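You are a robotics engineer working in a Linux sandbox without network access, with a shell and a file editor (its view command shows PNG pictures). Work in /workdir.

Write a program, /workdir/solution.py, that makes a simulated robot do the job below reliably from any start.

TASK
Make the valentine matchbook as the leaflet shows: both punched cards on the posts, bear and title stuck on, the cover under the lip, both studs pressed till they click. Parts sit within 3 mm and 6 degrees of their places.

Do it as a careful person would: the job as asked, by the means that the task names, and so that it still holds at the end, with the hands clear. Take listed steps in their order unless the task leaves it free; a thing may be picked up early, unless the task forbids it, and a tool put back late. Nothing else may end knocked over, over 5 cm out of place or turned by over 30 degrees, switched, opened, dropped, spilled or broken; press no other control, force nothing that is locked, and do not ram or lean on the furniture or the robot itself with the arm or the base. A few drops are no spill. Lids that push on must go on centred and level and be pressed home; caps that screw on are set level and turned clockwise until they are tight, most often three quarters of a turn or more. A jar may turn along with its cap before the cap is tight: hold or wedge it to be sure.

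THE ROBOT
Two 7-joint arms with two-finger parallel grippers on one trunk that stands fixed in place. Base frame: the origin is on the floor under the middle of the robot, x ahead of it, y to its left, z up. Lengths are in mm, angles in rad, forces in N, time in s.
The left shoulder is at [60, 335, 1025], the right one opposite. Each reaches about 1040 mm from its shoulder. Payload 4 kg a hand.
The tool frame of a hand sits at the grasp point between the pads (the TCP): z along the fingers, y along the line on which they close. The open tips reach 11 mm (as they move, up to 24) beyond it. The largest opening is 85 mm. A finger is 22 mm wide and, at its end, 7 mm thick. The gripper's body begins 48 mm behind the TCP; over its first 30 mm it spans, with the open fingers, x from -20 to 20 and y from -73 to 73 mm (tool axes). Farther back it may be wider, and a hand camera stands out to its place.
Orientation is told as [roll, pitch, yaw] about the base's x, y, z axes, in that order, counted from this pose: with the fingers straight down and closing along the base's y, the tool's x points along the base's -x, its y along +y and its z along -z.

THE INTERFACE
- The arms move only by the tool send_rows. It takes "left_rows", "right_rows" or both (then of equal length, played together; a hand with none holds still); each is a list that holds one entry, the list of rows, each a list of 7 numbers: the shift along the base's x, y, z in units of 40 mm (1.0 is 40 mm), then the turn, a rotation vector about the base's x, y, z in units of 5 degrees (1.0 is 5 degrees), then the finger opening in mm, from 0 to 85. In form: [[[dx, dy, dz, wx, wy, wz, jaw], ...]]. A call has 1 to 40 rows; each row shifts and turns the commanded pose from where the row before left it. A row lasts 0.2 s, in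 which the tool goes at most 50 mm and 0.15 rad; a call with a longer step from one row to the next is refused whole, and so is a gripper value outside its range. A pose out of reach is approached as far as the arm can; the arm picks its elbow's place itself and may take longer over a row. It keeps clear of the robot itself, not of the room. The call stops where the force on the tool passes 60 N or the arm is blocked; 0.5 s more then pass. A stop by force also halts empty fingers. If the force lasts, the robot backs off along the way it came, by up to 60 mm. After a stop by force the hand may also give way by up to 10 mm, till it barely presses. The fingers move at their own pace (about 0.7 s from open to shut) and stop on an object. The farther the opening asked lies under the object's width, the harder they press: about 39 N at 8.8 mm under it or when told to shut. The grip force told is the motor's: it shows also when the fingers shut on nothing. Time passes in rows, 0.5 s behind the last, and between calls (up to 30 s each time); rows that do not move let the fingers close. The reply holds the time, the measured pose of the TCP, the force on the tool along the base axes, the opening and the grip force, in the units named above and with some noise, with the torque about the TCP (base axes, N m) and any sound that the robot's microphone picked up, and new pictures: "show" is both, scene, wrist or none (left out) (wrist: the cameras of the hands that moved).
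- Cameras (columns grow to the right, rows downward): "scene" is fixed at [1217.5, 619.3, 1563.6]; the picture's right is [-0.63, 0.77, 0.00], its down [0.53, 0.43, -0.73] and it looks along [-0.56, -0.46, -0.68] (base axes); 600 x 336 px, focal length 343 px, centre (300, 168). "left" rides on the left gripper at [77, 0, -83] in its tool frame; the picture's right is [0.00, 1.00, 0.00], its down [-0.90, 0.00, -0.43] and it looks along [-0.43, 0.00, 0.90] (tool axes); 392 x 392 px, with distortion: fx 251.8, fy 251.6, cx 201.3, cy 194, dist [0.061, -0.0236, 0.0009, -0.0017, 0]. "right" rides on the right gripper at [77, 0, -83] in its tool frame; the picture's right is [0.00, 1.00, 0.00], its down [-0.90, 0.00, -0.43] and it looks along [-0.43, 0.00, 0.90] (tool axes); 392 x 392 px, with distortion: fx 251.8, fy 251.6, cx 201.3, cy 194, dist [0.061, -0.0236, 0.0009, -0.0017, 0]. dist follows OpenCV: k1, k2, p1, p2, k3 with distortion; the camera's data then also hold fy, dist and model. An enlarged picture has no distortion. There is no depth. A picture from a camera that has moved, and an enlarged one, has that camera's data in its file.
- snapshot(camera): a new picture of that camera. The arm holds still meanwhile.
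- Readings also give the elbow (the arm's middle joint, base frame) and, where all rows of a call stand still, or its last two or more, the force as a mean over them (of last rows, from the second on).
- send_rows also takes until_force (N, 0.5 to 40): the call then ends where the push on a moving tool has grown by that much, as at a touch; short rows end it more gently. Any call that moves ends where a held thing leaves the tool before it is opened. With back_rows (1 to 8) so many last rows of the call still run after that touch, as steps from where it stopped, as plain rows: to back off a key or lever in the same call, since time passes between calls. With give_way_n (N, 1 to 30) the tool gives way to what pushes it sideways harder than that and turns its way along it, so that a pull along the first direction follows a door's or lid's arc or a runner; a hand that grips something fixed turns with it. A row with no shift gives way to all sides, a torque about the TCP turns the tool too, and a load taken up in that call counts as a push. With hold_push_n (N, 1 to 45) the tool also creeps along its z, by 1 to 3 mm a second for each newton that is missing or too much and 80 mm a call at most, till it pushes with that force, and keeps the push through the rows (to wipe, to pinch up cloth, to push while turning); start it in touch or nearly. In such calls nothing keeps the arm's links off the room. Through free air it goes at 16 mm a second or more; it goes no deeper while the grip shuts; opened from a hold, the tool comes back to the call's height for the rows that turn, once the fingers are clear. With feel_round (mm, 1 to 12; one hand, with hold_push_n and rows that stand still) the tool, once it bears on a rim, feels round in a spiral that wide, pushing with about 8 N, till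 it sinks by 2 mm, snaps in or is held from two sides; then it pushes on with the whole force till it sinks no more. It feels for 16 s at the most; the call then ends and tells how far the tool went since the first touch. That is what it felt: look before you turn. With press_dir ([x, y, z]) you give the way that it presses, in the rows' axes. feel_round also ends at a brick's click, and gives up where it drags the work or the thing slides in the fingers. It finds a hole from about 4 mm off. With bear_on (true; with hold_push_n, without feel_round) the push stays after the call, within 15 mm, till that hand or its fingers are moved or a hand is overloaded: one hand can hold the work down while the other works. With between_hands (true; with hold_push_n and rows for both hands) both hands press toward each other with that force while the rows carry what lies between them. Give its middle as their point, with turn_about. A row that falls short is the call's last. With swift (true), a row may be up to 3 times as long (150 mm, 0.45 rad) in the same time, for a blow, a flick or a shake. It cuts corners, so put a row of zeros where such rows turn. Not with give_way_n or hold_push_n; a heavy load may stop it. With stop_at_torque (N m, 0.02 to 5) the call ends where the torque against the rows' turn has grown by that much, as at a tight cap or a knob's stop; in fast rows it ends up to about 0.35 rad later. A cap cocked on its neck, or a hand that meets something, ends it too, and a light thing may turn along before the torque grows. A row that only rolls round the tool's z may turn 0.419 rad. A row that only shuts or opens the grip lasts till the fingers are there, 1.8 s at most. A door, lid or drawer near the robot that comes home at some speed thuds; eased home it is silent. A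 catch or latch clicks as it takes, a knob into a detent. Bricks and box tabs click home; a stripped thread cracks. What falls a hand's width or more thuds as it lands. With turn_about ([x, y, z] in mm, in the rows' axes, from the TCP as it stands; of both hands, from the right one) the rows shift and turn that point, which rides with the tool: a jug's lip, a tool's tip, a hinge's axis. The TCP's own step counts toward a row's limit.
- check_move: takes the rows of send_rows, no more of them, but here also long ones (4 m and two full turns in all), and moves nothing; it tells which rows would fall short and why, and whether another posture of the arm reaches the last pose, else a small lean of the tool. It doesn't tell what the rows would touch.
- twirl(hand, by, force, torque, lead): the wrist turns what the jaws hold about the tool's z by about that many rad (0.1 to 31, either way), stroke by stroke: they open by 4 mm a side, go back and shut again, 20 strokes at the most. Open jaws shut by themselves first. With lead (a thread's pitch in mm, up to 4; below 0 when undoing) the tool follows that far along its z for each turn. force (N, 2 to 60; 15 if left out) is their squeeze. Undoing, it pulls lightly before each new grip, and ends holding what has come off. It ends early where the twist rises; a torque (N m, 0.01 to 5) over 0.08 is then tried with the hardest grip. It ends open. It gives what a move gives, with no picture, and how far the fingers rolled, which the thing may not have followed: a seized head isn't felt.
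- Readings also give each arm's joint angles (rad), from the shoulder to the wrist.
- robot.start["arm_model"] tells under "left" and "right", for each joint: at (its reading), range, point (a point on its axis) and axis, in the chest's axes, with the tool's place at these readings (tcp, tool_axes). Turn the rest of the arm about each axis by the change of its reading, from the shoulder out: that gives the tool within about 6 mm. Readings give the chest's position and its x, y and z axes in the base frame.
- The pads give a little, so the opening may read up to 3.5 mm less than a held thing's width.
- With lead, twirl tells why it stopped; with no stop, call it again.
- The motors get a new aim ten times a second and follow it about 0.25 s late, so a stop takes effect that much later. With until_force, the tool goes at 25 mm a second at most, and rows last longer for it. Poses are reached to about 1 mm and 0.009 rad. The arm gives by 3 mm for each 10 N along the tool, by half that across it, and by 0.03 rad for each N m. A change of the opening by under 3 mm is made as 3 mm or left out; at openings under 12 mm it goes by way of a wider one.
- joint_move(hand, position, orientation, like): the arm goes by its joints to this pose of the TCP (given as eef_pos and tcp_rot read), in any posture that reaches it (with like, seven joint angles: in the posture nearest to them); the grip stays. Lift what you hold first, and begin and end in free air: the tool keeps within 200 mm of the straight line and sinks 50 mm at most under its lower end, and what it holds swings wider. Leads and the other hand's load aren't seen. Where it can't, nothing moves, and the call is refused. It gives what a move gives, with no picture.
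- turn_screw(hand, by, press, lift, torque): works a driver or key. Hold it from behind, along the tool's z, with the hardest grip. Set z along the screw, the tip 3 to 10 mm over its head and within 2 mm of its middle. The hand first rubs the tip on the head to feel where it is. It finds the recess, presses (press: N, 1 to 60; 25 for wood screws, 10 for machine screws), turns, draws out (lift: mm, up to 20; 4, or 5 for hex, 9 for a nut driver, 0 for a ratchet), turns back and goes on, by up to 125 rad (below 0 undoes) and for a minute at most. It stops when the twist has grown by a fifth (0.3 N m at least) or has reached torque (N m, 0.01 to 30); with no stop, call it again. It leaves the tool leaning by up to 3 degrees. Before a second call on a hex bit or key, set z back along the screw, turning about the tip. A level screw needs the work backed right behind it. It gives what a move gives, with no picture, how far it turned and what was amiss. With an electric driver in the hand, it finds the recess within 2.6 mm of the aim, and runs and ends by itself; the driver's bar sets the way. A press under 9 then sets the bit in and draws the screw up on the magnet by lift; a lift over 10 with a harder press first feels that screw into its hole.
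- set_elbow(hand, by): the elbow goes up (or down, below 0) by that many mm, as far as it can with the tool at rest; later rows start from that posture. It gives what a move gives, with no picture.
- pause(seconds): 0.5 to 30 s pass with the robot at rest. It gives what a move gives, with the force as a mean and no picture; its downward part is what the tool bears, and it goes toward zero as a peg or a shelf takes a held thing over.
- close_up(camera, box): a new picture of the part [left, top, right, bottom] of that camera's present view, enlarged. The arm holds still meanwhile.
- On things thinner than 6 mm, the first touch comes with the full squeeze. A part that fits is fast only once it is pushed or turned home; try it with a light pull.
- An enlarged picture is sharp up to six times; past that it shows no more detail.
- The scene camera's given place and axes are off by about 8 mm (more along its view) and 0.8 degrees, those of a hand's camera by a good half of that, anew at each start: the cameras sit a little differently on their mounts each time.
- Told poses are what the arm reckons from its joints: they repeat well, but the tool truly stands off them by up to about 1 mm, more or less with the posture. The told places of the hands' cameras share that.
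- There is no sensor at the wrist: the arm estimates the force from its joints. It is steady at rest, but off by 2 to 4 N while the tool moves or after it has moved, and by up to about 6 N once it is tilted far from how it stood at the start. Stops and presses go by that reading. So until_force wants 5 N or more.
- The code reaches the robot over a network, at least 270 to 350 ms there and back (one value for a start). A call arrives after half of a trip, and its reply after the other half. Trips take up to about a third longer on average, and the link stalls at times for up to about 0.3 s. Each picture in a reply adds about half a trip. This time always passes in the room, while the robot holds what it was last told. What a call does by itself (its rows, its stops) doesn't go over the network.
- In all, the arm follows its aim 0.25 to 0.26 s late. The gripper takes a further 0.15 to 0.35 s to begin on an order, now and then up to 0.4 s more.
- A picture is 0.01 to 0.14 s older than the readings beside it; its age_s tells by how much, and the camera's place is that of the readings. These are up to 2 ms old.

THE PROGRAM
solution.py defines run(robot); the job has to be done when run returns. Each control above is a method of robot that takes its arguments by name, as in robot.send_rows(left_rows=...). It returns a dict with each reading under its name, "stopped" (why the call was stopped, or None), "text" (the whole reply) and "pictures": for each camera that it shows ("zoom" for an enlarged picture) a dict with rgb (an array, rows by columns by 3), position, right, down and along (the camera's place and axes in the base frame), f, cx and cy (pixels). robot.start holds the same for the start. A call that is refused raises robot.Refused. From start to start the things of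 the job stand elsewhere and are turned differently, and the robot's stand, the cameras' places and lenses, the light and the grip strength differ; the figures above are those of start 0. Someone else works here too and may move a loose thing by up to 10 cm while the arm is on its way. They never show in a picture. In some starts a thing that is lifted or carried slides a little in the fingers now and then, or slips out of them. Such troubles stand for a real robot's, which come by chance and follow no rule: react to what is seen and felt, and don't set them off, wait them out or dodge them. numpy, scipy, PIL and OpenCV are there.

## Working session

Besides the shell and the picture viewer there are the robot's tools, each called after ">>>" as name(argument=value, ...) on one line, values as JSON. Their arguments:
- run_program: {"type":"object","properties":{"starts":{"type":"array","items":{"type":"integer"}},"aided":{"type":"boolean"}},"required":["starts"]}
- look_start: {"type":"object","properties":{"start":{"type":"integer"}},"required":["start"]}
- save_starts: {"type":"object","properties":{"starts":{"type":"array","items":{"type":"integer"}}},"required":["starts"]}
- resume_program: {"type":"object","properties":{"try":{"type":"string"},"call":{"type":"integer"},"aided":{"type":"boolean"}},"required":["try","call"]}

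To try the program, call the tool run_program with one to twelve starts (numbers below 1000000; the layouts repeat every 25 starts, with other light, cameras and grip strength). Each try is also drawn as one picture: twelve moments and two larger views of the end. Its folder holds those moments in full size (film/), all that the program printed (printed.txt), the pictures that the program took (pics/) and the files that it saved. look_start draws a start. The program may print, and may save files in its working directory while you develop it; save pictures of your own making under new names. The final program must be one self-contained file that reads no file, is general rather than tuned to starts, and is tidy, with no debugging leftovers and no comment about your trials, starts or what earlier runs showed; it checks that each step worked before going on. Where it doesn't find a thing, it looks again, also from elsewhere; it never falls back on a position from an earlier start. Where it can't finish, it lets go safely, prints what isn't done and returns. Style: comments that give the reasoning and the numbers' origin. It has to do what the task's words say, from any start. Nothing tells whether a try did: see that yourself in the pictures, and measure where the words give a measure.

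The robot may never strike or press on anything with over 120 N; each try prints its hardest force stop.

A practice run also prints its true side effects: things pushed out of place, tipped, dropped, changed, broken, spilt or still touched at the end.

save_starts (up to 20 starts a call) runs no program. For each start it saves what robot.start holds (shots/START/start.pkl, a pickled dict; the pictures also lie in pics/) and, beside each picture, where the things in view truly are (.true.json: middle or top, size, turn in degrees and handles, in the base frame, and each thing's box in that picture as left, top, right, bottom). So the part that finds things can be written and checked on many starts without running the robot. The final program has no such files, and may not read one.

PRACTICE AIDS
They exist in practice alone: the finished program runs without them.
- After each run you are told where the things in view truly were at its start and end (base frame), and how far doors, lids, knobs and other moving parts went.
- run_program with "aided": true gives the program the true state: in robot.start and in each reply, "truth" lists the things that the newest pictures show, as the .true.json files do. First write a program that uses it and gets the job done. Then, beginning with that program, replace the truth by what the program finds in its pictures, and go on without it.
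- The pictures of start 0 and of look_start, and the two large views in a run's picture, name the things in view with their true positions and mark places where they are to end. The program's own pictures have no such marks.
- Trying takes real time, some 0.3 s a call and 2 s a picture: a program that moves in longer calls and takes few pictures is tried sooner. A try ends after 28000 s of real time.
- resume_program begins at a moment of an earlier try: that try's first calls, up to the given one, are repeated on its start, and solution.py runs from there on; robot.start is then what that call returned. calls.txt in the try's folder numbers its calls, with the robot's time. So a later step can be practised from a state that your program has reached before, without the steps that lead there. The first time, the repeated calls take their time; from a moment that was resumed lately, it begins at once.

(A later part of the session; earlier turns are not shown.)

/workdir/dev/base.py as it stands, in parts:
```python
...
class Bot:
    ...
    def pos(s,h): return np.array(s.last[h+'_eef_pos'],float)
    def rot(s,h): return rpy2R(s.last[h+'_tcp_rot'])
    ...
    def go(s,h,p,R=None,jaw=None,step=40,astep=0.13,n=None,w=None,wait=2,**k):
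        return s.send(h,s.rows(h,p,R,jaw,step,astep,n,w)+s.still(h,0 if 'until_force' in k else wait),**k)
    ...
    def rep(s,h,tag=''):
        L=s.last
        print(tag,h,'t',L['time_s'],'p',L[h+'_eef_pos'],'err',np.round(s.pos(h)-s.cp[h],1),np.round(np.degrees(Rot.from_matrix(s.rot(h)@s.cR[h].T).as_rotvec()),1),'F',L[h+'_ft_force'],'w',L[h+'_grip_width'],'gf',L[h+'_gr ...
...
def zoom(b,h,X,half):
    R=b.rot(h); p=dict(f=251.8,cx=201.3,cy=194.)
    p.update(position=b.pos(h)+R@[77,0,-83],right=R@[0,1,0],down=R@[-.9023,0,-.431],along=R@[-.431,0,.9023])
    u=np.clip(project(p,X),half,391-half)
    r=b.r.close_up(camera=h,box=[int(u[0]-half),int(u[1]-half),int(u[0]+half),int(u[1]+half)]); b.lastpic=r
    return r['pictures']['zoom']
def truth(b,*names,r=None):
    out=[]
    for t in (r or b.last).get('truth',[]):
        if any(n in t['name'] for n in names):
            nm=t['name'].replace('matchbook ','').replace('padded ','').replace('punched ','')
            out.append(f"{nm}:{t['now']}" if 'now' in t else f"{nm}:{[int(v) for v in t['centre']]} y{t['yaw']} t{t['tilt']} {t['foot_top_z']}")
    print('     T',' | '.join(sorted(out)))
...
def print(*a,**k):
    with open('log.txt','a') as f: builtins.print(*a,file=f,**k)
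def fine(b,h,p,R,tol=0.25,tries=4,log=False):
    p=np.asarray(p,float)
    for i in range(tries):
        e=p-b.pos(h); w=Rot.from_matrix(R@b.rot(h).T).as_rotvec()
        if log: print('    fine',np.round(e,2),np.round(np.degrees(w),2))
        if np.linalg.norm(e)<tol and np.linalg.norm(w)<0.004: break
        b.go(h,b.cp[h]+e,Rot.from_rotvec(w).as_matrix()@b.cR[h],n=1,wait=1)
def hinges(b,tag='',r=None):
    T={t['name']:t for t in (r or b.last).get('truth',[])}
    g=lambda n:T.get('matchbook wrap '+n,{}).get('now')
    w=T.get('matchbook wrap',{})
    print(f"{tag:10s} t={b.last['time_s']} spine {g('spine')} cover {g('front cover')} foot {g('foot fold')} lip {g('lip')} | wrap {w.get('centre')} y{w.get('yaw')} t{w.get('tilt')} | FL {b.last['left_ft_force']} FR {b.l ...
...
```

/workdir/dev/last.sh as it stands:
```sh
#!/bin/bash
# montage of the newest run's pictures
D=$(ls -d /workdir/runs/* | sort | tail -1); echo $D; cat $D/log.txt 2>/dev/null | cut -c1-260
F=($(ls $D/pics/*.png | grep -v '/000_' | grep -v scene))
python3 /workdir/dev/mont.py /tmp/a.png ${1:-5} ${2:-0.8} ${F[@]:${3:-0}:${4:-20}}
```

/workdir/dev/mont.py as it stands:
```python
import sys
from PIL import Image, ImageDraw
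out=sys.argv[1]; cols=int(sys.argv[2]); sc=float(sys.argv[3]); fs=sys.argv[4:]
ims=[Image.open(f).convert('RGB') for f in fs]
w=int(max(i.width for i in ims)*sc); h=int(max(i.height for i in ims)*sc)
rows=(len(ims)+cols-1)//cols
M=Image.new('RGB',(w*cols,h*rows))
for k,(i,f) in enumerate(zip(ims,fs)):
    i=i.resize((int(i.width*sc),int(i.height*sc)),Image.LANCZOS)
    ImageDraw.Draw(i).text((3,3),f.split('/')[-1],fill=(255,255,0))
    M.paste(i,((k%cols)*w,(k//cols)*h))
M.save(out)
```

```bash
cd /workdir; dev/last.sh 4 1 1 24
```

```text
/workdir/runs/022_start0
let go     t=246.8 spine 83.4 cover 96.7 foot 76.6 lip 104.2 | wrap [641.0, -29.0, 768.0] y-180.0 t0 | FL [0.8, 1.3, 5.8] FR [0.7, 0.1, 2.9]
 right t 259.1 p [698.9, -138.5, 874.3] err [-1.1  1.5 -5.7] [-0.1 -0.2  0.2] F [-0.4, 0.6, 2.6] w 29.9 gf 0.0 []
 right t 268.1 p [743.7, -145.5, 783.9] err [-1.1  3.4 -3.6] [-0.1 -0.3  0.1] F [1.3, 3.3, 6.1] w 29.9 gf 0.0 []
 right t 270.9 p [743.7, -146.8, 784.6] err [-1.1  2.1 -2.9] [ 0.1 -0.3  0.1] F [-1.2, 2.0, 8.6] w 13.5 gf 38.4 []
     T red press stud:[496, -331, 757] y-90.0 t90 [748.0, 766.0] | red press stud:[659, 17, 788] y-2.0 t2 [780.0, 796.0]
 right t 282.4 p [658.8, 11.2, 814.7] err [-1.2  1.  -5.2] [ 0.1 -0.2  0.2] F [-0.3, -1.5, 1.2] w 13.5 gf 38.1 []
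 left t 282.4 p [619.6, 24.8, 798.7] err [ 0.7 -0.4  1.8] [-0.1 -0.1 -0. ] F [0.4, 0.9, 5.4] w 0.0 gf 31.5 []
dn0 right t 285.2 p [658.6, 11.1, 812.6] err [-1.4  0.9 -5.8] [ 0.1 -0.2  0. ] F [-0.5, -2.1, 1.6] w 13.5 gf 38.3 []
     T red press stud:[496, -331, 757] y-90.0 t90 [748.0, 766.0] | red press stud:[658, 17, 786] y-2.0 t2 [778.0, 795.0]
           t=285.2 spine 83.5 cover 96.5 foot 76.4 lip 104.4 | wrap [641.0, -29.0, 768.0] y-180.0 t0 | FL [0.3, 0.9, 5.4] FR [-0.5, -2.1, 1.6]
dn1 right t 287.5 p [658.5, 11.2, 811.2] err [-1.5  1.  -5.7] [ 0.1 -0.2  0. ] F [-0.2, -1.9, 1.5] w 13.5 gf 38.1 []
     T red press stud:[496, -331, 757] y-90.0 t90 [748.0, 766.0] | red press stud:[658, 17, 785] y-2.0 t2 [776.0, 793.0]
           t=287.5 spine 83.5 cover 96.5 foot 76.4 lip 104.4 | wrap [641.0, -29.0, 768.0] y-180.0 t0 | FL [0.3, 0.9, 5.4] FR [-0.2, -1.9, 1.5]
dn2 right t 289.8 p [658.4, 11.2, 810.3] err [-1.6  1.  -5.1] [ 0.1 -0.2  0.2] F [0.1, -1.7, 1.7] w 13.5 gf 38.8 []
     T red press stud:[496, -331, 757] y-90.0 t90 [748.0, 766.0] | red press stud:[658, 17, 784] y-2.0 t2 [775.0, 792.0]
           t=289.8 spine 83.5 cover 96.5 foot 76.4 lip 104.4 | wrap [641.0, -29.0, 768.0] y-180.0 t0 | FL [0.3, 0.9, 5.4] FR [0.1, -1.7, 1.7]
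dn3 right t 292.1 p [658.6, 11.4, 808.7] err [-1.4  1.2 -5.2] [ 0.2 -0.2  0.2] F [0.7, -0.9, 2.5] w 13.5 gf 39.1 []
     T red press stud:[496, -331, 757] y-90.0 t90 [748.0, 766.0] | red press stud:[658, 17, 782] y-2.0 t2 [774.0, 790.0]
           t=292.1 spine 83.5 cover 96.5 foot 76.4 lip 104.4 | wrap [641.0, -29.0, 768.0] y-180.0 t0 | FL [0.2, 0.9, 5.4] FR [0.7, -0.9, 2.5]
dn4 right t 294.5 p [658.6, 11.7, 807.5] err [-1.4  1.5 -4.9] [ 0.1 -0.2  0. ] F [1.0, -1.0, 2.9] w 13.5 gf 38.9 []
     T red press stud:[496, -331, 757] y-90.0 t90 [748.0, 766.0] | red press stud:[659, 17, 781] y-2.0 t2 [773.0, 789.0]
           t=294.5 spine 83.5 cover 96.5 foot 76.4 lip 104.4 | wrap [641.0, -29.0, 768.0] y-180.0 t0 | FL [0.0, 1.0, 5.3] FR [1.0, -1.0, 2.9]
dn5 right t 296.8 p [659.1, 11.5, 806.3] err [-0.9  1.3 -4.6] [ 0.2 -0.2  0.1] F [1.0, -1.7, 4.3] w 13.5 gf 38.4 []
     T red press stud:[496, -331, 757] y-90.0 t90 [748.0, 766.0] | red press stud:[659, 17, 780] y-2.0 t2 [772.0, 788.0]
           t=296.8 spine 83.7 cover 96.4 foot 76.4 lip 104.4 | wrap [641.0, -29.0, 768.0] y-179.0 t0 | FL [-0.8, 2.2, 5.3] FR [1.0, -1.7, 4.3]
dn6 right t 299.1 p [659.1, 11.3, 806.3] err [-0.9  1.1 -3.1] [ 0.2 -0.2  0.1] F [0.1, -2.1, 5.6] w 13.5 gf 38.8 []
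     T red press stud:[496, -331, 757] y-90.0 t90 [748.0, 766.0] | red press stud:[659, 17, 780] y-2.0 t2 [771.0, 788.0]
           t=299.1 spine 83.7 cover 96.4 foot 76.5 lip 104.3 | wrap [641.0, -30.0, 768.0] y-179.0 t0 | FL [-0.6, 1.8, 5.0] FR [0.1, -2.1, 5.6]
dn7 right t 301.3 p [659.3, 11.3, 806.2] err [-0.7  1.1 -1.7] [ 0.2 -0.2  0.1] F [-0.9, -2.7, 8.3] w 13.5 gf 38.6 []
     T red press stud:[496, -331, 757] y-90.0 t90 [748.0, 766.0] | red press stud:[659, 17, 780] y-2.0 t2 [771.0, 788.0]
           t=301.3 spine 83.7 cover 96.4 foot 76.5 lip 104.3 | wrap [641.0, -30.0, 768.0] y-179.0 t0 | FL [-0.2, 1.7, 4.9] FR [-0.9, -2.7, 8.3]
dn8 right t 303.6 p [659.3, 11.3, 806.2] err [-0.7  1.1 -0.2] [ 0.2 -0.4  0.1] F [0.3, -2.7, 8.8] w 13.5 gf 38.5 []
     T red press stud:[496, -331, 757] y-90.0 t90 [748.0, 766.0] | red press stud:[659, 17, 780] y-2.0 t2 [771.0, 788.0]
           t=303.6 spine 83.7 cover 96.4 foot 76.5 lip 104.3 | wrap [641.0, -30.0, 768.0] y-179.0 t0 | FL [-0.1, 1.7, 4.9] FR [0.3, -2.7, 8.8]
dn9 right t 305.9 p [659.4, 11.3, 806.2] err [-0.6  1.1  1.3] [ 0.4 -0.4  0.1] F [-1.2, -2.7, 11.5] w 13.5 gf 39.1 []
     T red press stud:[496, -331, 757] y-90.0 t90 [748.0, 766.0] | red press stud:[660, 17, 780] y-2.0 t2 [771.0, 788.0]
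           t=305.9 spine 83.7 cover 96.4 foot 76.5 lip 104.3 | wrap [641.0, -30.0, 768.0] y-179.0 t0 | FL [0.1, 1.6, 4.7] FR [-1.2, -2.7, 11.5]
dn10 right t 308.2 p [659.5, 11.4, 806.1] err [-0.5  1.2  2.7] [ 0.4 -0.5  0. ] F [-1.0, -3.6, 12.7] w 13.5 gf 38.6 []
     T red press stud:[496, -331, 757] y-90.0 t90 [748.0, 766.0] | red press stud:[660, 17, 780] y-2.0 t1 [771.0, 788.0]
           t=308.2 spine 83.7 cover 96.4 foot 76.4 lip 104.4 | wrap [641.0, -30.0, 768.0] y-179.0 t0 | FL [0.4, 1.6, 4.6] FR [-1.0, -3.6, 12.7]
dn11 right t 310.5 p [659.9, 11.7, 806.1] err [-0.1  1.5  4.2] [ 0.4 -0.6  0. ] F [-2.0, -4.2, 15.3] w 13.5 gf 38.7 []
     T red press stud:[496, -331, 757] y-90.0 t90 [748.0, 766.0] | red press stud:[660, 17, 780] y-2.0 t1 [771.0, 788.0]
           t=310.5 spine 83.7 cover 96.4 foot 76.2 lip 104.6 | wrap [642.0, -29.0, 768.0] y-179.0 t0 | FL [0.6, 1.8, 4.5] FR [-2.0, -4.2, 15.3]
time_s: 310.5
left_eef_pos: [620.0, 25.6, 798.4]
left_tcp_rot: [0.768, 0.395, -2.782]
left_ft_force: [0.6, 1.8, 4.5]
left_mean force: [0.57, 1.76, 4.49]
left_moment: [-0.15, 0.08, -0.19]
left_grip_width: 0.0
left_grasp_force: 30.8
left_joint angles: [-0.131, 1.012, -0.681, 1.916, -0.052, -0.354, -0.211]
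left_elbow: [411.1, 383.1, 1251.1]
right_eef_pos: [659.9, 11.7, 806.1]
right_tcp_rot: [-0.005, -0.443, 1.572]
right_ft_force: [-2.0, -4.2, 15.3]
right_mean force: [-2.15, -4.31, 15.29]
right_moment: [0.13, 0.15, -0.2]
right_grip_width: 13.5
right_grasp_force: 38.7
right_joint angles: [0.337, 1.031, 0.009, 1.056, -0.524, 0.965, -1.62]
right_elbow: [403.0, -215.9, 1241.0]
right joints allow a turn about the tool's z of: [1.571, -5.411]
chest position: [-0.5, 0.0, 1024.8]
chest axes: [[1.0, 0.0, 0.0004], [0.0, 1.0, 0.0], [-0.0004, 0.0, 1.0]]
```

View /tmp/a.png

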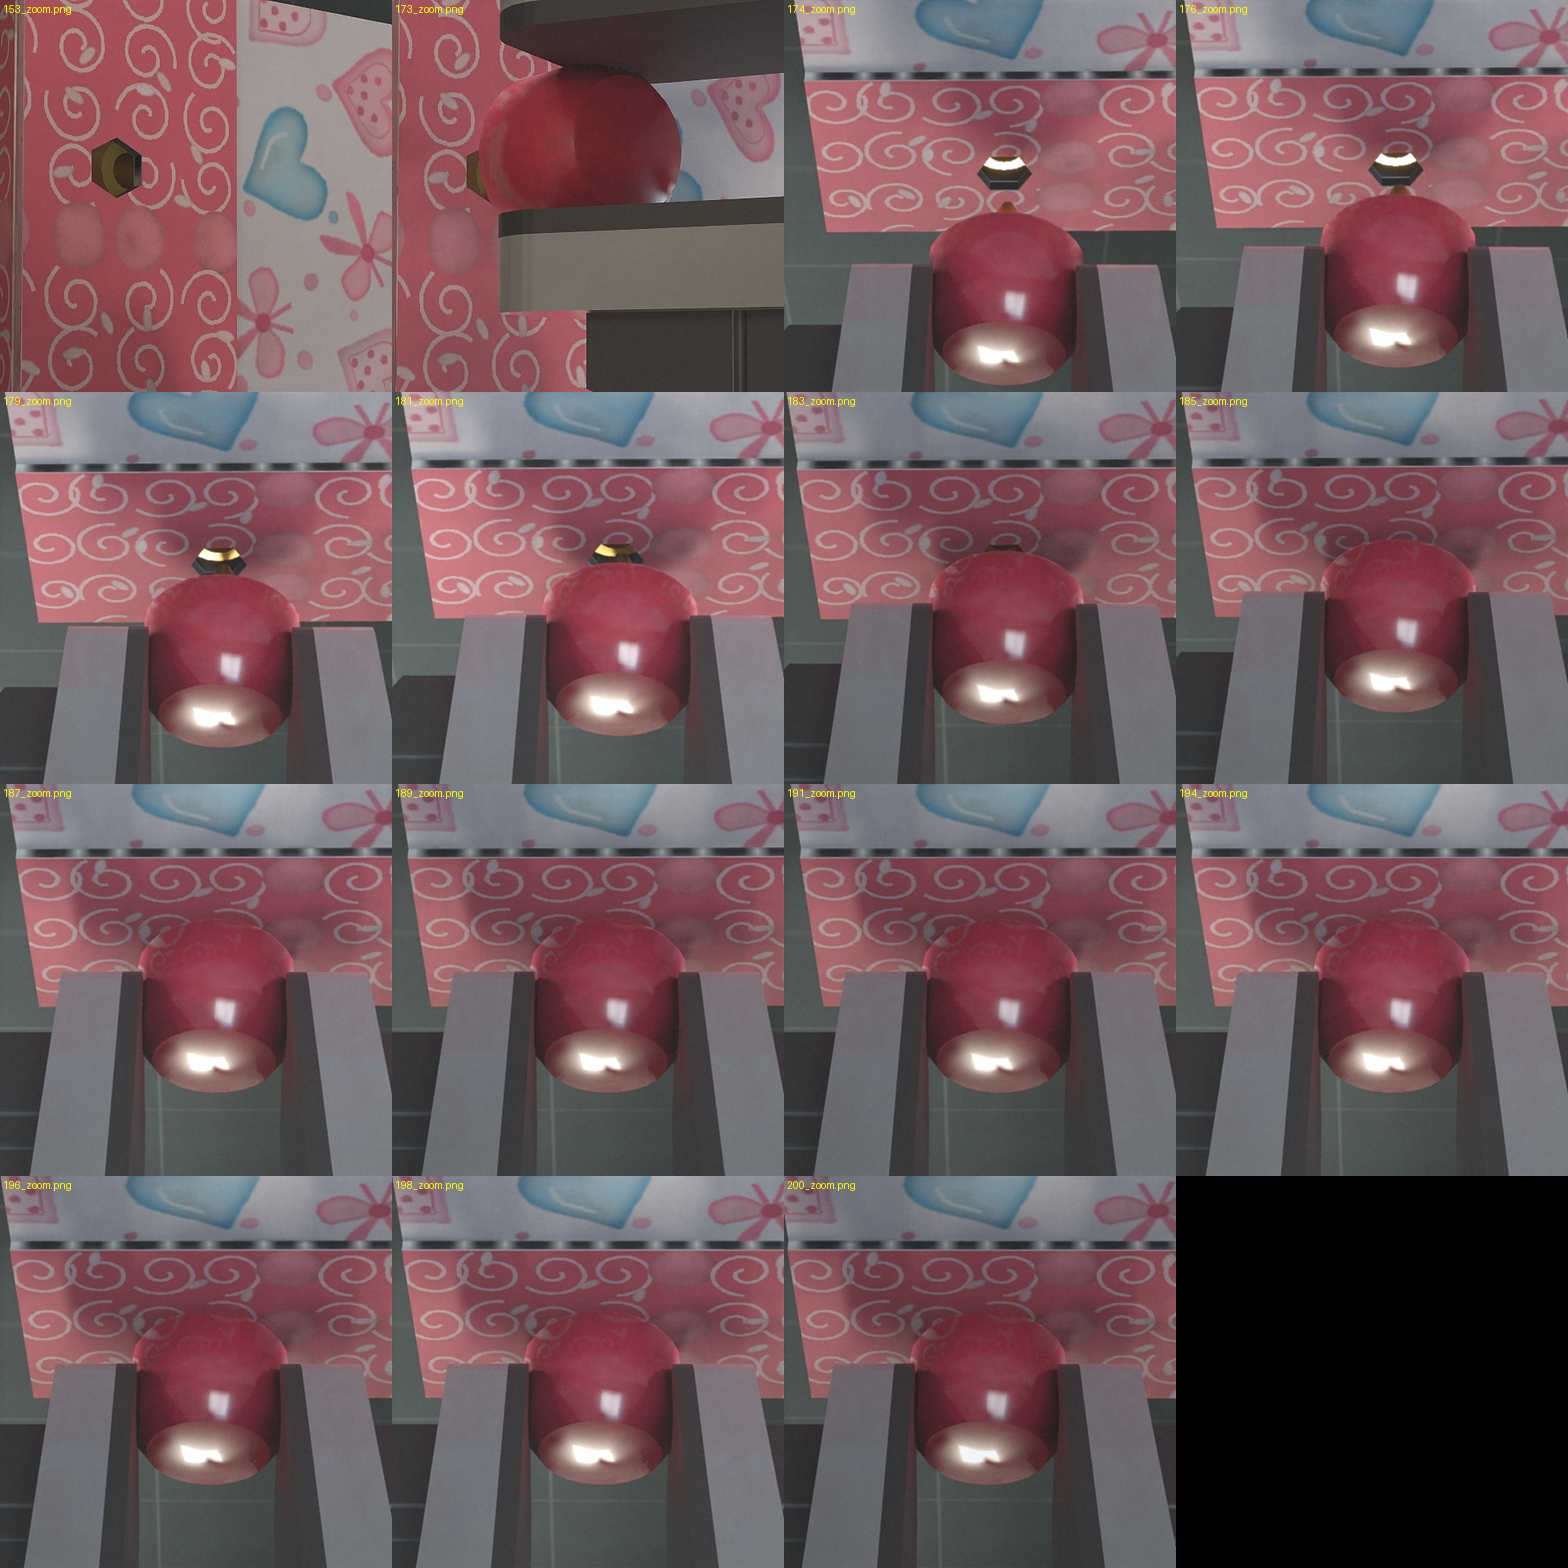

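```bash
cd /workdir; sed -n '128,140p' runs/022_start0/calls.txt | cut -c1-200
cat > dev/e1.py <<'EOF'
def run(robot):
    b=Bot(robot); b.jaw['right']=0; b.jaw['left']=0
    W=np.array([641,-29.3,0])
    h='left'; g='right'
    b.rep(g); R=b.rot(g)
    fine(b,g,b.pos(g)+[0.3,-3.2,-2],R); b.rep(g)
    for i in range(16):
        b.go(g,b.cp[g]-[0,0,1.5],step=0.5,wait=2); b.rep(g,'dn%d'%i)
        if i%2==0:
            zoom(b,g,W+[18,43,780],33); truth(b,'stud',r=b.lastpic); hinges(b,'',r=b.lastpic)
        if b.last['right_ft_force'][2]>35: break
    print(b.last['text'])
EOF
cat dev/base.py dev/e1.py > solution.py
```

```text
128 275.9 s send_rows
129 277.6 s send_rows
130 278.8 s send_rows
131 280.0 s send_rows
132 281.2 s send_rows
133 282.4 s send_rows
134 282.8 s close_up
135 283.2 s close_up
136 285.2 s send_rows
137 285.5 s close_up
138 287.5 s send_rows
139 287.8 s close_up
140 289.8 s send_rows
```

>>> resume_program(try="022_start0", call=133, aided=true)

```text
start 0: the program ran to its end; ended at 320 s after 28 calls; force stops 0; side effects: mb book lip is still touched; mb stud1 is still touched; picture: runs/023_start0/film.png
truly, at the start (base frame, mm): blue punched card middle [675.0, 155.0, 771.0], turned 178.0 degrees; pink punched card middle [675.0, -275.0, 771.0], turned -178.0 degrees; padded bear sticker middle [580.0, 139.0, 771.0], turned -180.0 degrees; padded title sticker middle [580.0, -295.0, 771.0], turned -180.0 degrees; red press stud middle [496.0, -331.0, 757.0], turned -90.0 degrees; red press stud middle [743.0, -141.0, 758.0], turned -2.0 degrees; matchbook wrap lip middle [640.0, 41.0, 768.0], turned to 0.0 degrees (shut 90.0, open 0.0); matchbook wrap front cover middle [640.0, -133.0, 768.0], turned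 to -0.0 degrees (shut 90.0, open 0.0); matchbook wrap foot fold middle [640.0, 26.0, 768.0], turned to 0.0 degrees (shut 90.0, open 0.0); matchbook wrap spine middle [640.0, -85.0, 768.0], turned to -0.0 degrees (shut 90.0, open 0.0); matchbook wrap middle [640.0, -30.0, 768.0], turned -180.0 degrees; grey project board middle [635.0, -60.0, 760.0], turned -90.0 degrees
truly, at the end (base frame, mm): padded title sticker middle [581.0, -295.0, 771.0], turned 180.0 degrees; red press stud middle [496.0, -331.0, 757.0], turned -90.0 degrees; red press stud middle [664.0, 16.0, 784.0], turned -2.0 degrees; matchbook wrap lip middle [643.0, 16.0, 776.0], turned to 105.0 degrees (shut 90.0, open 0.0); matchbook wrap foot fold middle [643.0, 26.0, 772.0], turned to 75.8 degrees (shut 90.0, open 0.0); matchbook wrap middle [643.0, -27.0, 768.0], turned -179.0 degrees; matchbook wrap front cover middle [644.0, -35.0, 775.0], turned to 96.5 degrees (shut 90.0, open 0.0); grey project board middle [636.0, -60.0, 760.0], turned -90.0 degrees; floral card scrap middle [836.0, -203.0, 756.0], turned -92.0 degrees; envelope cutout middle [913.0, 135.0, 757.0], turned -90.0 degrees; decorated library card middle [918.0, -128.0, 765.0], turned -68.0 degrees; black jar lid middle [963.0, 58.0, 769.0], turned -89.0 degrees; black craft mat middle [949.0, -100.0, 753.0], turned -90.0 degrees; scoring board middle [970.0, -87.0, 762.0], turned -89.0 degrees; blank library card middle [955.0, 165.0, 756.0], turned -71.0 degrees; heart matchbook middle [1009.0, -38.0, 772.0], turned -89.0 degrees
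truly, parts that move: matchbook wrap lip turns from 90 (shut) to 0 (open) degrees: 0 at the start, 0 to 105 on the way, 105 at the end; matchbook wrap front cover turns from 90 (shut) to 0 (open) degrees: -0 at the start, -0 to 96.7 on the way, 96.5 at the end; matchbook wrap foot fold turns from 90 (shut) to 0 (open) degrees: 0 at the start, 0 to 76.6 on the way, 75.8 at the end; matchbook wrap spine turns from 90 (shut) to 0 (open) degrees: -0 at the start, -0 to 87.8 on the way, 83.6 at the end; heart matchbook cover turns from 0 (shut) to 165 (open) degrees: -0 at the start, -0 to -0 on the way, -0 at the end
```

```bash
cd /workdir; dev/last.sh 4 1 0 24 | grep -v joint
```

```text
/workdir/runs/023_start0
 right t 282.4 p [658.8, 11.1, 814.7] err [0. 0. 0.] [0. 0. 0.] F [-0.3, -1.5, 1.2] w 13.5 gf 38.9 []
 right t 287.3 p [659.6, 7.5, 812.6] err [ 0.4  0.3 -0.3] [-0.   0.  -0.1] F [0.8, -1.2, 1.7] w 13.5 gf 38.7 []
dn0 right t 289.1 p [659.2, 7.3, 811.5] err [0.  0.1 0.1] [-0.   0.  -0.1] F [0.6, -0.9, 1.5] w 13.5 gf 39.1 []
     T red press stud:[496, -331, 757] y-90.0 t90 [748.0, 766.0] | red press stud:[659, 13, 785] y-2.0 t2 [777.0, 793.0]
           t=289.1 spine 83.5 cover 96.5 foot 76.4 lip 104.4 | wrap [641.0, -29.0, 768.0] y-180.0 t0 | FL [0.3, 0.9, 5.4] FR [0.6, -0.9, 1.5]
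dn1 right t 291.4 p [659.4, 7.4, 811.3] err [0.2 0.2 1.4] [ 0.1 -0.1 -0.2] F [0.2, -1.4, 4.2] w 13.5 gf 39.0 []
dn2 right t 293.2 p [659.6, 7.5, 811.2] err [0.4 0.3 2.8] [ 0.1 -0.1 -0.2] F [-0.2, -1.7, 5.5] w 13.5 gf 38.8 []
     T red press stud:[496, -331, 757] y-90.0 t90 [748.0, 766.0] | red press stud:[660, 13, 785] y-2.0 t2 [776.0, 793.0]
           t=293.2 spine 83.5 cover 96.5 foot 76.3 lip 104.5 | wrap [641.0, -29.0, 768.0] y-180.0 t0 | FL [0.5, 1.0, 5.3] FR [-0.2, -1.7, 5.5]
dn3 right t 295.5 p [659.7, 7.5, 811.2] err [0.5 0.3 4.3] [ 0.2 -0.2 -0.2] F [0.3, -1.3, 7.5] w 13.5 gf 39.0 []
dn4 right t 297.3 p [659.8, 7.8, 811.3] err [0.6 0.6 5.9] [ 0.3 -0.3 -0.2] F [-0.1, -1.6, 8.8] w 13.5 gf 38.7 []
     T red press stud:[496, -331, 757] y-90.0 t90 [748.0, 766.0] | red press stud:[660, 13, 785] y-2.0 t2 [776.0, 793.0]
           t=297.3 spine 83.5 cover 96.5 foot 76.2 lip 104.6 | wrap [641.0, -29.0, 768.0] y-180.0 t0 | FL [0.7, 1.0, 5.1] FR [-0.1, -1.6, 8.8]
dn5 right t 299.6 p [660.0, 7.9, 811.2] err [0.8 0.7 7.3] [ 0.3 -0.3 -0.2] F [-1.1, -2.3, 11.3] w 13.5 gf 39.0 []
dn6 right t 301.5 p [660.3, 8.1, 811.2] err [1.1 0.9 8.8] [ 0.3 -0.3 -0.2] F [-1.5, -2.5, 12.7] w 13.5 gf 38.9 []
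     T red press stud:[496, -331, 757] y-90.0 t90 [748.0, 766.0] | red press stud:[660, 14, 785] y-2.0 t2 [776.0, 793.0]
           t=301.5 spine 83.6 cover 96.5 foot 76.1 lip 104.7 | wrap [641.0, -29.0, 768.0] y-180.0 t0 | FL [1.0, 1.2, 4.9] FR [-1.5, -2.5, 12.7]
dn7 right t 303.8 p [660.6, 8.3, 811.0] err [ 1.4  1.1 10.1] [ 0.4 -0.4 -0.1] F [-1.6, -2.5, 14.8] w 13.5 gf 39.0 []
dn8 right t 305.6 p [660.9, 8.5, 811.0] err [ 1.7  1.3 11.6] [ 0.5 -0.5 -0.2] F [-1.7, -2.5, 15.9] w 13.5 gf 38.9 []
     T red press stud:[496, -331, 757] y-90.0 t90 [748.0, 766.0] | red press stud:[661, 14, 785] y-2.0 t2 [776.0, 793.0]
           t=305.6 spine 83.6 cover 96.5 foot 76.0 lip 104.8 | wrap [642.0, -28.0, 768.0] y-180.0 t0 | FL [1.4, 1.3, 4.8] FR [-1.7, -2.5, 15.9]
dn9 right t 307.9 p [661.4, 8.6, 811.1] err [ 2.2  1.4 13.2] [ 0.5 -0.5 -0.2] F [-2.1, -2.7, 17.2] w 13.5 gf 38.5 []
dn10 right t 309.7 p [661.6, 8.8, 811.1] err [ 2.4  1.6 14.7] [ 0.6 -0.6 -0.2] F [-2.0, -2.5, 19.1] w 13.5 gf 38.9 []
     T red press stud:[496, -331, 757] y-90.0 t90 [748.0, 766.0] | red press stud:[662, 15, 785] y-2.0 t1 [776.0, 793.0]
           t=309.7 spine 83.6 cover 96.5 foot 75.9 lip 104.8 | wrap [642.0, -28.0, 768.0] y-180.0 t0 | FL [1.9, 1.4, 4.7] FR [-2.0, -2.5, 19.1]
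dn11 right t 312.0 p [661.9, 9.4, 810.8] err [ 2.7  2.2 15.9] [ 0.6 -0.7 -0.3] F [-1.7, -3.0, 20.2] w 13.5 gf 38.9 []
dn12 right t 313.8 p [662.3, 9.9, 810.8] err [ 3.1  2.7 17.4] [ 0.5 -1.  -0.1] F [-2.1, -2.4, 22.7] w 13.5 gf 38.2 []
     T red press stud:[496, -331, 757] y-90.0 t90 [748.0, 766.0] | red press stud:[663, 15, 784] y-2.0 t1 [776.0, 793.0]
           t=313.8 spine 83.6 cover 96.5 foot 75.8 lip 104.9 | wrap [643.0, -28.0, 768.0] y-179.0 t0 | FL [2.6, 1.0, 4.7] FR [-2.1, -2.4, 22.7]
dn13 right t 316.1 p [662.7, 10.3, 810.6] err [ 3.5  3.1 18.7] [ 0.5 -1.  -0.1] F [-2.3, -2.7, 23.9] w 13.5 gf 38.9 []
dn14 right t 317.9 p [663.0, 10.4, 810.5] err [ 3.8  3.2 20.1] [ 0.6 -1.2 -0.1] F [-1.9, -2.4, 25.7] w 13.5 gf 38.1 []
     T red press stud:[496, -331, 757] y-90.0 t90 [748.0, 766.0] | red press stud:[663, 16, 784] y-2.0 t1 [776.0, 793.0]
           t=317.9 spine 83.6 cover 96.5 foot 75.8 lip 105.0 | wrap [643.0, -27.0, 768.0] y-179.0 t0 | FL [2.9, 1.2, 4.6] FR [-1.9, -2.4, 25.7]
dn15 right t 320.3 p [663.4, 10.5, 810.6] err [ 4.2  3.3 21.7] [ 0.7 -1.2 -0.1] F [-2.2, -2.6, 27.1] w 13.5 gf 38.3 []
time_s: 320.3
left_eef_pos: [621.2, 26.1, 798.8]
left_tcp_rot: [0.77, 0.398, -2.78]
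left_ft_force: [3.0, 1.2, 4.6]
left_mean force: [3.0, 1.16, 4.54]
left_moment: [-0.07, 0.07, -0.15]
left_grip_width: 0.0
left_grasp_force: 31.3
left_elbow: [411.0, 382.8, 1251.0]
right_eef_pos: [663.4, 10.5, 810.6]
right_tcp_rot: [-0.019, -0.45, 1.581]
right_ft_force: [-2.2, -2.6, 27.1]
right_mean force: [-2.39, -2.67, 27.07]
right_moment: [0.29, 0.29, -0.08]
right_grip_width: 13.5
right_grasp_force: 38.3
right_elbow: [402.0, -218.0, 1243.0]
chest position: [-0.7, 0.1, 1024.9]
chest axes: [[1.0, 0.0, 0.0007], [0.0, 1.0, 0.0], [-0.0007, 0.0, 1.0]]
```

```bash
cd /workdir; cat > dev/e1.py <<'EOF'
def run(robot):
    b=Bot(robot); b.jaw['right']=0; b.jaw['left']=0
    W=np.array([641,-29.3,0])
    h='left'; g='right'
    b.rep(g); R=b.rot(g)
    for y in (10.6,10.0,9.5,9.0,8.5,8.1):
        fine(b,g,[658.9,y,812.8],R,tol=0.15,tries=6); b.rep(g,'hover %.1f'%y); c0=b.cp[g].copy()
        for i in range(5):
            b.go(g,b.cp[g]-[0,0,2],step=0.7,wait=2); b.rep(g,'   dn%d'%i)
            if b.pos(g)[2]-b.cp[g][2]-(812.8-c0[2])>3.5: break
        zoom(b,g,W+[18,43,780],33); truth(b,'stud',r=b.lastpic); hinges(b,'',r=b.lastpic)
        b.go(g,c0+[0,0,1],step=2)
EOF
cat dev/base.py dev/e1.py > solution.py
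```

```text
(no output)
```

>>> resume_program(try="022_start0", call=133, aided=true)

```text
start 0: the program ran to its end; ended at 387 s after 69 calls; force stops 0; side effects: mb book is still touched; mb book lip is still touched; mb stud1 is still touched; picture: runs/024_start0/film.png
truly, at the start (base frame, mm): blue punched card middle [675.0, 155.0, 771.0], turned 178.0 degrees; pink punched card middle [675.0, -275.0, 771.0], turned -178.0 degrees; padded bear sticker middle [580.0, 139.0, 771.0], turned -180.0 degrees; padded title sticker middle [580.0, -295.0, 771.0], turned -180.0 degrees; red press stud middle [496.0, -331.0, 757.0], turned -90.0 degrees; red press stud middle [743.0, -141.0, 758.0], turned -2.0 degrees; matchbook wrap lip middle [640.0, 41.0, 768.0], turned to 0.0 degrees (shut 90.0, open 0.0); matchbook wrap front cover middle [640.0, -133.0, 768.0], turned to -0.0 degrees (shut 90.0, open 0.0); matchbook wrap foot fold middle [640.0, 26.0, 768.0], turned to 0.0 degrees (shut 90.0, open 0.0); matchbook wrap spine middle [640.0, -85.0, 768.0], turned to -0.0 degrees (shut 90.0, open 0.0); matchbook wrap middle [640.0, -30.0, 768.0], turned -180.0 degrees; grey project board middle [635.0, -60.0, 760.0], turned -90.0 degrees
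truly, at the end (base frame, mm): padded title sticker middle [580.0, -295.0, 771.0], turned 180.0 degrees; red press stud middle [659.0, 13.0, 787.0], turned -2.0 degrees; matchbook wrap foot fold middle [640.0, 20.0, 772.0], turned to 77.9 degrees (shut 90.0, open 0.0); matchbook wrap lip middle [640.0, 10.0, 776.0], turned to 103.1 degrees (shut 90.0, open 0.0); matchbook wrap middle [639.0, -32.0, 768.0], turned 179.0 degrees; matchbook wrap front cover middle [639.0, -41.0, 775.0], turned to 95.5 degrees (shut 90.0, open 0.0); grey project board middle [635.0, -60.0, 760.0], turned -90.0 degrees; floral card scrap middle [836.0, -203.0, 756.0], turned -92.0 degrees; envelope cutout middle [913.0, 135.0, 757.0], turned -90.0 degrees; decorated library card middle [918.0, -128.0, 765.0], turned -68.0 degrees; black jar lid middle [963.0, 58.0, 769.0], turned -89.0 degrees; black craft mat middle [949.0, -100.0, 753.0], turned -90.0 degrees; scoring board middle [970.0, -87.0, 762.0], turned -89.0 degrees; blank library card middle [955.0, 165.0, 756.0], turned -71.0 degrees; heart matchbook middle [1009.0, -38.0, 772.0], turned -89.0 degrees; heart matchbook cover middle [1009.0, -38.0, 776.0], turned to -0.0 degrees (shut 0.0, open 165.0)
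truly, parts that move: matchbook wrap lip turns from 90 (shut) to 0 (open) degrees: 0 at the start, 0 to 104.4 on the way, 103.1 at the end; matchbook wrap front cover turns from 90 (shut) to 0 (open) degrees: -0 at the start, -0 to 96.5 on the way, 95.5 at the end; matchbook wrap foot fold turns from 90 (shut) to 0 (open) degrees: 0 at the start, 0 to 78.7 on the way, 77.9 at the end; matchbook wrap spine turns from 90 (shut) to 0 (open) degrees: -0 at the start, -0 to -0 on the way, -0 at the end; heart matchbook cover turns from 0 (shut) to 165 (open) degrees: -0 at the start, -0 to -0 on the way, -0 at the end
```

```bash
cd /workdir; dev/last.sh 4 1 0 24 | grep -v joint
```

```text
/workdir/runs/024_start0
 right t 282.4 p [658.8, 11.1, 814.7] err [0. 0. 0.] [0. 0. 0.] F [-0.3, -1.5, 1.2] w 13.5 gf 38.9 []
hover 10.6 right t 289.7 p [658.0, 11.1, 813.0] err [-0.8  0.5  0. ] [-0.   0.  -0.1] F [0.5, -0.9, 1.7] w 13.5 gf 38.9 []
   dn0 right t 291.5 p [658.6, 11.2, 810.6] err [-0.2  0.6 -0.4] [-0.   0.  -0.2] F [1.0, -0.4, 2.7] w 13.5 gf 38.7 []
   dn1 right t 293.3 p [658.6, 11.6, 809.1] err [-0.2  1.   0.1] [ 0.1  0.  -0.1] F [1.1, 0.0, 2.9] w 13.5 gf 38.5 []
   dn2 right t 295.1 p [658.5, 11.1, 807.1] err [-0.3  0.5  0.1] [ 0.1  0.  -0.2] F [2.1, 0.8, 3.5] w 13.5 gf 38.7 []
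   dn3 right t 296.9 p [658.9, 11.0, 806.2] err [0.1 0.4 1.2] [ 0.1 -0.1 -0.2] F [0.4, -1.0, 6.3] w 13.5 gf 39.0 []
   dn4 right t 298.8 p [659.1, 10.9, 806.1] err [0.3 0.3 3.1] [ 0.2 -0.1 -0.2] F [-0.5, -1.5, 8.8] w 13.5 gf 39.1 []
     T red press stud:[659, 16, 780] y-2.0 t2 [771.0, 788.0]
           t=298.8 spine None cover 96.5 foot 76.6 lip 104.2 | wrap [641.0, -30.0, 768.0] y-180.0 t0 | FL [-0.1, 1.8, 4.4] FR [-0.5, -1.5, 8.8]
hover 10.0 right t 304.1 p [658.9, 10.0, 812.8] err [ 0.   0.5 -0.5] [-0.   0.  -0.1] F [-0.1, -0.1, 1.9] w 13.5 gf 38.8 []
   dn0 right t 305.9 p [658.6, 9.8, 810.3] err [-0.3  0.3 -1. ] [-0.   0.  -0.2] F [0.2, 0.2, 1.0] w 13.5 gf 38.8 []
   dn1 right t 307.7 p [658.7, 10.3, 808.1] err [-0.2  0.8 -1.2] [ 0.1  0.  -0.2] F [0.5, 0.7, 1.7] w 13.5 gf 39.1 []
   dn2 right t 309.5 p [659.4, 10.0, 806.5] err [ 0.5  0.5 -0.8] [ 0.1 -0.1 -0.2] F [1.7, 0.6, 3.4] w 13.5 gf 39.0 []
   dn3 right t 311.4 p [659.3, 10.0, 806.4] err [0.4 0.5 1.1] [ 0.1 -0.1 -0.2] F [0.8, -0.1, 5.3] w 13.5 gf 38.7 []
   dn4 right t 313.2 p [659.4, 10.0, 806.4] err [0.5 0.5 3.1] [ 0.1 -0.1 -0.2] F [-0.3, -0.8, 7.9] w 13.5 gf 38.5 []
     T red press stud:[659, 16, 780] y-2.0 t2 [771.0, 788.0]
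           t=313.2 spine None cover 96.2 foot 78.6 lip 102.5 | wrap [641.0, -31.0, 768.0] y-180.0 t0 | FL [0.4, 1.7, 4.2] FR [-0.3, -0.8, 7.9]
hover 9.5 right t 323.4 p [659.0, 8.6, 813.9] err [-0.2 -0.2 -1.2] [ 0.  -0.4 -0.1] F [2.0, -0.1, 1.1] w 13.5 gf 39.1 []
   dn0 right t 325.2 p [658.9, 8.9, 811.1] err [-0.3  0.1 -2. ] [ 0.  -0.4 -0.1] F [2.0, -0.5, 1.0] w 13.5 gf 38.7 []
   dn1 right t 327.0 p [658.9, 9.1, 809.8] err [-0.3  0.3 -1.3] [ 0.  -0.4 -0.1] F [1.6, -0.5, 3.0] w 13.5 gf 38.7 []
   dn2 right t 328.8 p [659.6, 9.2, 809.7] err [0.4 0.4 0.6] [-0.2 -0.2 -0. ] F [0.8, -1.0, 6.5] w 13.5 gf 38.3 []
   dn3 right t 330.7 p [659.2, 9.4, 806.2] err [ 0.   0.6 -0.9] [-0.2 -0.1 -0.1] F [1.9, 0.7, 4.7] w 13.5 gf 38.9 []
   dn4 right t 332.5 p [659.3, 9.4, 806.2] err [0.1 0.6 1.1] [-0.1 -0.2 -0. ] F [0.8, -0.1, 7.6] w 13.5 gf 38.7 []
     T red press stud:[659, 15, 780] y-2.0 t2 [772.0, 788.0]
           t=332.5 spine None cover 96.2 foot 78.6 lip 102.5 | wrap [641.0, -31.0, 768.0] y-180.0 t0 | FL [0.4, 1.1, 4.0] FR [0.8, -0.1, 7.6]
hover 9.0 right t 342.6 p [659.6, 9.5, 812.4] err [ 0.1  0.6 -2.3] [-0.3 -0.2 -0.3] F [0.2, -2.0, 3.5] w 13.5 gf 38.6 []
   dn0 right t 344.5 p [659.5, 9.4, 810.1] err [ 0.   0.5 -2.6] [-0.3 -0.2 -0.2] F [-0.7, -1.4, 3.3] w 13.5 gf 39.3 []
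   dn1 right t 346.3 p [659.4, 9.5, 808.1] err [-0.1  0.6 -2.6] [-0.3 -0.2 -0.2] F [-0.8, -1.4, 3.2] w 13.5 gf 39.2 []
   dn2 right t 348.1 p [659.5, 9.5, 806.3] err [ 0.   0.6 -2.4] [-0.2 -0.2 -0.3] F [-0.8, -1.0, 4.8] w 13.5 gf 38.7 []
   dn3 right t 349.9 p [659.5, 9.5, 806.3] err [ 0.   0.6 -0.4] [-0.2 -0.2 -0.3] F [-1.3, -1.3, 6.6] w 13.5 gf 38.6 []
   dn4 right t 351.7 p [659.7, 9.5, 806.2] err [0.2 0.6 1.5] [-0.1 -0.3 -0.2] F [-2.1, -1.7, 9.1] w 13.5 gf 39.0 []
     T red press stud:[659, 15, 780] y-2.0 t2 [771.0, 788.0]
           t=351.7 spine None cover 96.1 foot 78.5 lip 102.6 | wrap [641.0, -31.0, 768.0] y-180.0 t0 | FL [0.6, 1.2, 4.0] FR [-2.1, -1.7, 9.1]
hover 8.5 right t 362.0 p [658.4, 9.0, 812.7] err [-0.6  0.5 -3.1] [ 0.  -0.1 -0.1] F [-0.8, 1.7, 2.1] w 13.5 gf 38.9 []
   dn0 right t 363.8 p [658.7, 9.1, 810.5] err [-0.3  0.6 -3.3] [ 0.   0.  -0.1] F [-1.1, 1.8, 3.3] w 13.5 gf 39.5 []
   dn1 right t 365.6 p [658.7, 9.4, 808.4] err [-0.3  0.9 -3.4] [ 0.1  0.  -0.1] F [-0.6, 3.1, 4.1] w 13.5 gf 39.0 []
   dn2 right t 367.4 p [659.1, 9.2, 806.5] err [ 0.1  0.7 -3.3] [ 0.1 -0.1 -0.1] F [-0.1, 2.9, 4.7] w 13.5 gf 38.6 []
   dn3 right t 369.2 p [659.1, 9.2, 806.5] err [ 0.1  0.7 -1.3] [ 0.1 -0.1 -0.1] F [-1.0, 2.0, 6.8] w 13.5 gf 38.8 []
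   dn4 right t 371.0 p [659.2, 9.3, 806.4] err [0.2 0.8 0.6] [ 0.2 -0.2 -0. ] F [-2.0, 1.3, 9.3] w 13.5 gf 38.9 []
     T red press stud:[659, 15, 780] y-2.0 t2 [771.0, 788.0]
           t=371.0 spine None cover 95.9 foot 78.4 lip 102.6 | wrap [640.0, -31.0, 768.0] y180.0 t0 | FL [0.4, 1.1, 4.2] FR [-2.0, 1.3, 9.3]
hover 8.1 right t 375.1 p [658.9, 8.0, 812.9] err [-0.2  0.6 -3.8] [ 0.1 -0.2 -0. ] F [-1.1, 2.5, 1.6] w 13.5 gf 38.2 []
   dn0 right t 376.9 p [659.3, 8.0, 811.1] err [ 0.2  0.6 -3.6] [ 0.1 -0.2 -0. ] F [-0.8, 2.3, 1.9] w 13.5 gf 38.9 []
   dn1 right t 378.8 p [659.4, 8.4, 810.0] err [ 0.3  1.  -2.7] [ 0.2 -0.3 -0.1] F [-0.9, 2.0, 4.7] w 13.5 gf 38.9 []
   dn2 right t 380.6 p [659.3, 8.3, 809.9] err [ 0.2  0.9 -0.8] [ 0.3 -0.4 -0.1] F [-0.8, 2.1, 6.0] w 13.5 gf 38.7 []
   dn3 right t 382.4 p [659.2, 8.6, 806.3] err [ 0.1  1.2 -2.4] [ 0.3 -0.4 -0.1] F [0.8, 3.7, 5.3] w 13.5 gf 38.9 []
   dn4 right t 384.2 p [659.2, 8.5, 806.2] err [ 0.1  1.1 -0.5] [ 0.3 -0.4 -0.1] F [-0.9, 3.1, 8.5] w 13.5 gf 38.7 []
     T red press stud:[659, 14, 780] y-2.0 t2 [771.0, 788.0]
           t=384.2 spine None cover 95.9 foot 78.4 lip 102.7 | wrap [640.0, -32.0, 768.0] y180.0 t0 | FL [0.6, 0.8, 4.1] FR [-0.9, 3.1, 8.5]
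```

```bash
cd /workdir; cat >> dev/base.py <<'EOF'
def descend(b,h,p,dzs,gain=1.0,log=True):
    """come down onto p by steps, correcting sideways on the way"""
    p=np.asarray(p,float); prev=b.pos(h)
    for dz in dzs:
        tgt=p+[0,0,dz]; off=b.pos(h)-b.cp[h]
        b.go(h,tgt-gain*off,step=1.5,wait=1)
        if log: print('    desc',dz,np.round(b.pos(h)-tgt,2),b.last[h+'_ft_force'])
EOF
cat > dev/e1.py <<'EOF'
def run(robot):
    b=Bot(robot); b.jaw['right']=0; b.jaw['left']=0
    W=np.array([641,-29.3,0])
    h='left'; g='right'
    b.rep(g); R=b.rot(g)
    b.go(g,[658.9,8.6,824],step=4)
    descend(b,g,[658.9,8.6,812.3],(8,6,4,2,0))
    for i in range(16):
        b.go(g,b.cp[g]-[0,0,2],step=0.7,wait=2); b.rep(g,'   dn%d'%i)
        if i%3==0: zoom(b,g,W+[18,43,780],33); truth(b,'stud',r=b.lastpic); hinges(b,'',r=b.lastpic)
        if 'click' in b.last['text']: print(b.last['text']); break
    zoom(b,g,W+[18,43,780],33); truth(b,'stud',r=b.lastpic); hinges(b,'',r=b.lastpic)
EOF
cat dev/base.py dev/e1.py > solution.py
```

```text
(no output)
```

>>> resume_program(try="022_start0", call=133, aided=true)

```text
start 0: the program ran to its end; ended at 324 s after 29 calls; force stops 0; side effects: mb book lip is still touched; mb stud1 is still touched; picture: runs/025_start0/film.png
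truly, at the start (base frame, mm): blue punched card middle [675.0, 155.0, 771.0], turned 178.0 degrees; pink punched card middle [675.0, -275.0, 771.0], turned -178.0 degrees; padded bear sticker middle [580.0, 139.0, 771.0], turned -180.0 degrees; padded title sticker middle [580.0, -295.0, 771.0], turned -180.0 degrees; red press stud middle [496.0, -331.0, 757.0], turned -90.0 degrees; red press stud middle [743.0, -141.0, 758.0], turned -2.0 degrees; matchbook wrap lip middle [640.0, 41.0, 768.0], turned to 0.0 degrees (shut 90.0, open 0.0); matchbook wrap front cover middle [640.0, -133.0, 768.0], turned to -0.0 degrees (shut 90.0, open 0.0); matchbook wrap foot fold middle [640.0, 26.0, 768.0], turned to 0.0 degrees (shut 90.0, open 0.0); matchbook wrap spine middle [640.0, -85.0, 768.0], turned to -0.0 degrees (shut 90.0, open 0.0); matchbook wrap middle [640.0, -30.0, 768.0], turned -180.0 degrees; grey project board middle [635.0, -60.0, 760.0], turned -90.0 degrees
truly, at the end (base frame, mm): padded title sticker middle [581.0, -295.0, 771.0], turned 180.0 degrees; red press stud middle [665.0, 19.0, 780.0], turned -2.0 degrees; matchbook wrap lip middle [647.0, 17.0, 776.0], turned to 98.9 degrees (shut 90.0, open 0.0); matchbook wrap foot fold middle [646.0, 28.0, 772.0], turned to 82.7 degrees (shut 90.0, open 0.0); matchbook wrap middle [647.0, -25.0, 768.0], turned -179.0 degrees; matchbook wrap front cover middle [648.0, -33.0, 775.0], turned to 96.0 degrees (shut 90.0, open 0.0); grey project board middle [636.0, -60.0, 760.0], turned -90.0 degrees; floral card scrap middle [836.0, -203.0, 756.0], turned -92.0 degrees; envelope cutout middle [913.0, 135.0, 757.0], turned -90.0 degrees; decorated library card middle [918.0, -128.0, 765.0], turned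 -68.0 degrees; black jar lid middle [963.0, 58.0, 769.0], turned -89.0 degrees; black craft mat middle [949.0, -100.0, 753.0], turned -90.0 degrees; scoring board middle [970.0, -87.0, 762.0], turned -89.0 degrees; blank library card middle [955.0, 165.0, 756.0], turned -71.0 degrees; heart matchbook middle [1009.0, -38.0, 772.0], turned -89.0 degrees; heart matchbook cover middle [1009.0, -38.0, 776.0], turned to -0.0 degrees (shut 0.0, open 165.0)
truly, parts that move: matchbook wrap lip turns from 90 (shut) to 0 (open) degrees: 0 at the start, 0 to 104.4 on the way, 98.9 at the end; matchbook wrap front cover turns from 90 (shut) to 0 (open) degrees: -0 at the start, -0 to 96.5 on the way, 96 at the end; matchbook wrap foot fold turns from 90 (shut) to 0 (open) degrees: 0 at the start, 0 to 82.7 on the way, 82.7 at the end; matchbook wrap spine turns from 90 (shut) to 0 (open) degrees: -0 at the start, -0 to -0 on the way, -0 at the end; heart matchbook cover turns from 0 (shut) to 165 (open) degrees: -0 at the start, -0 to -0 on the way, -0 at the end
```

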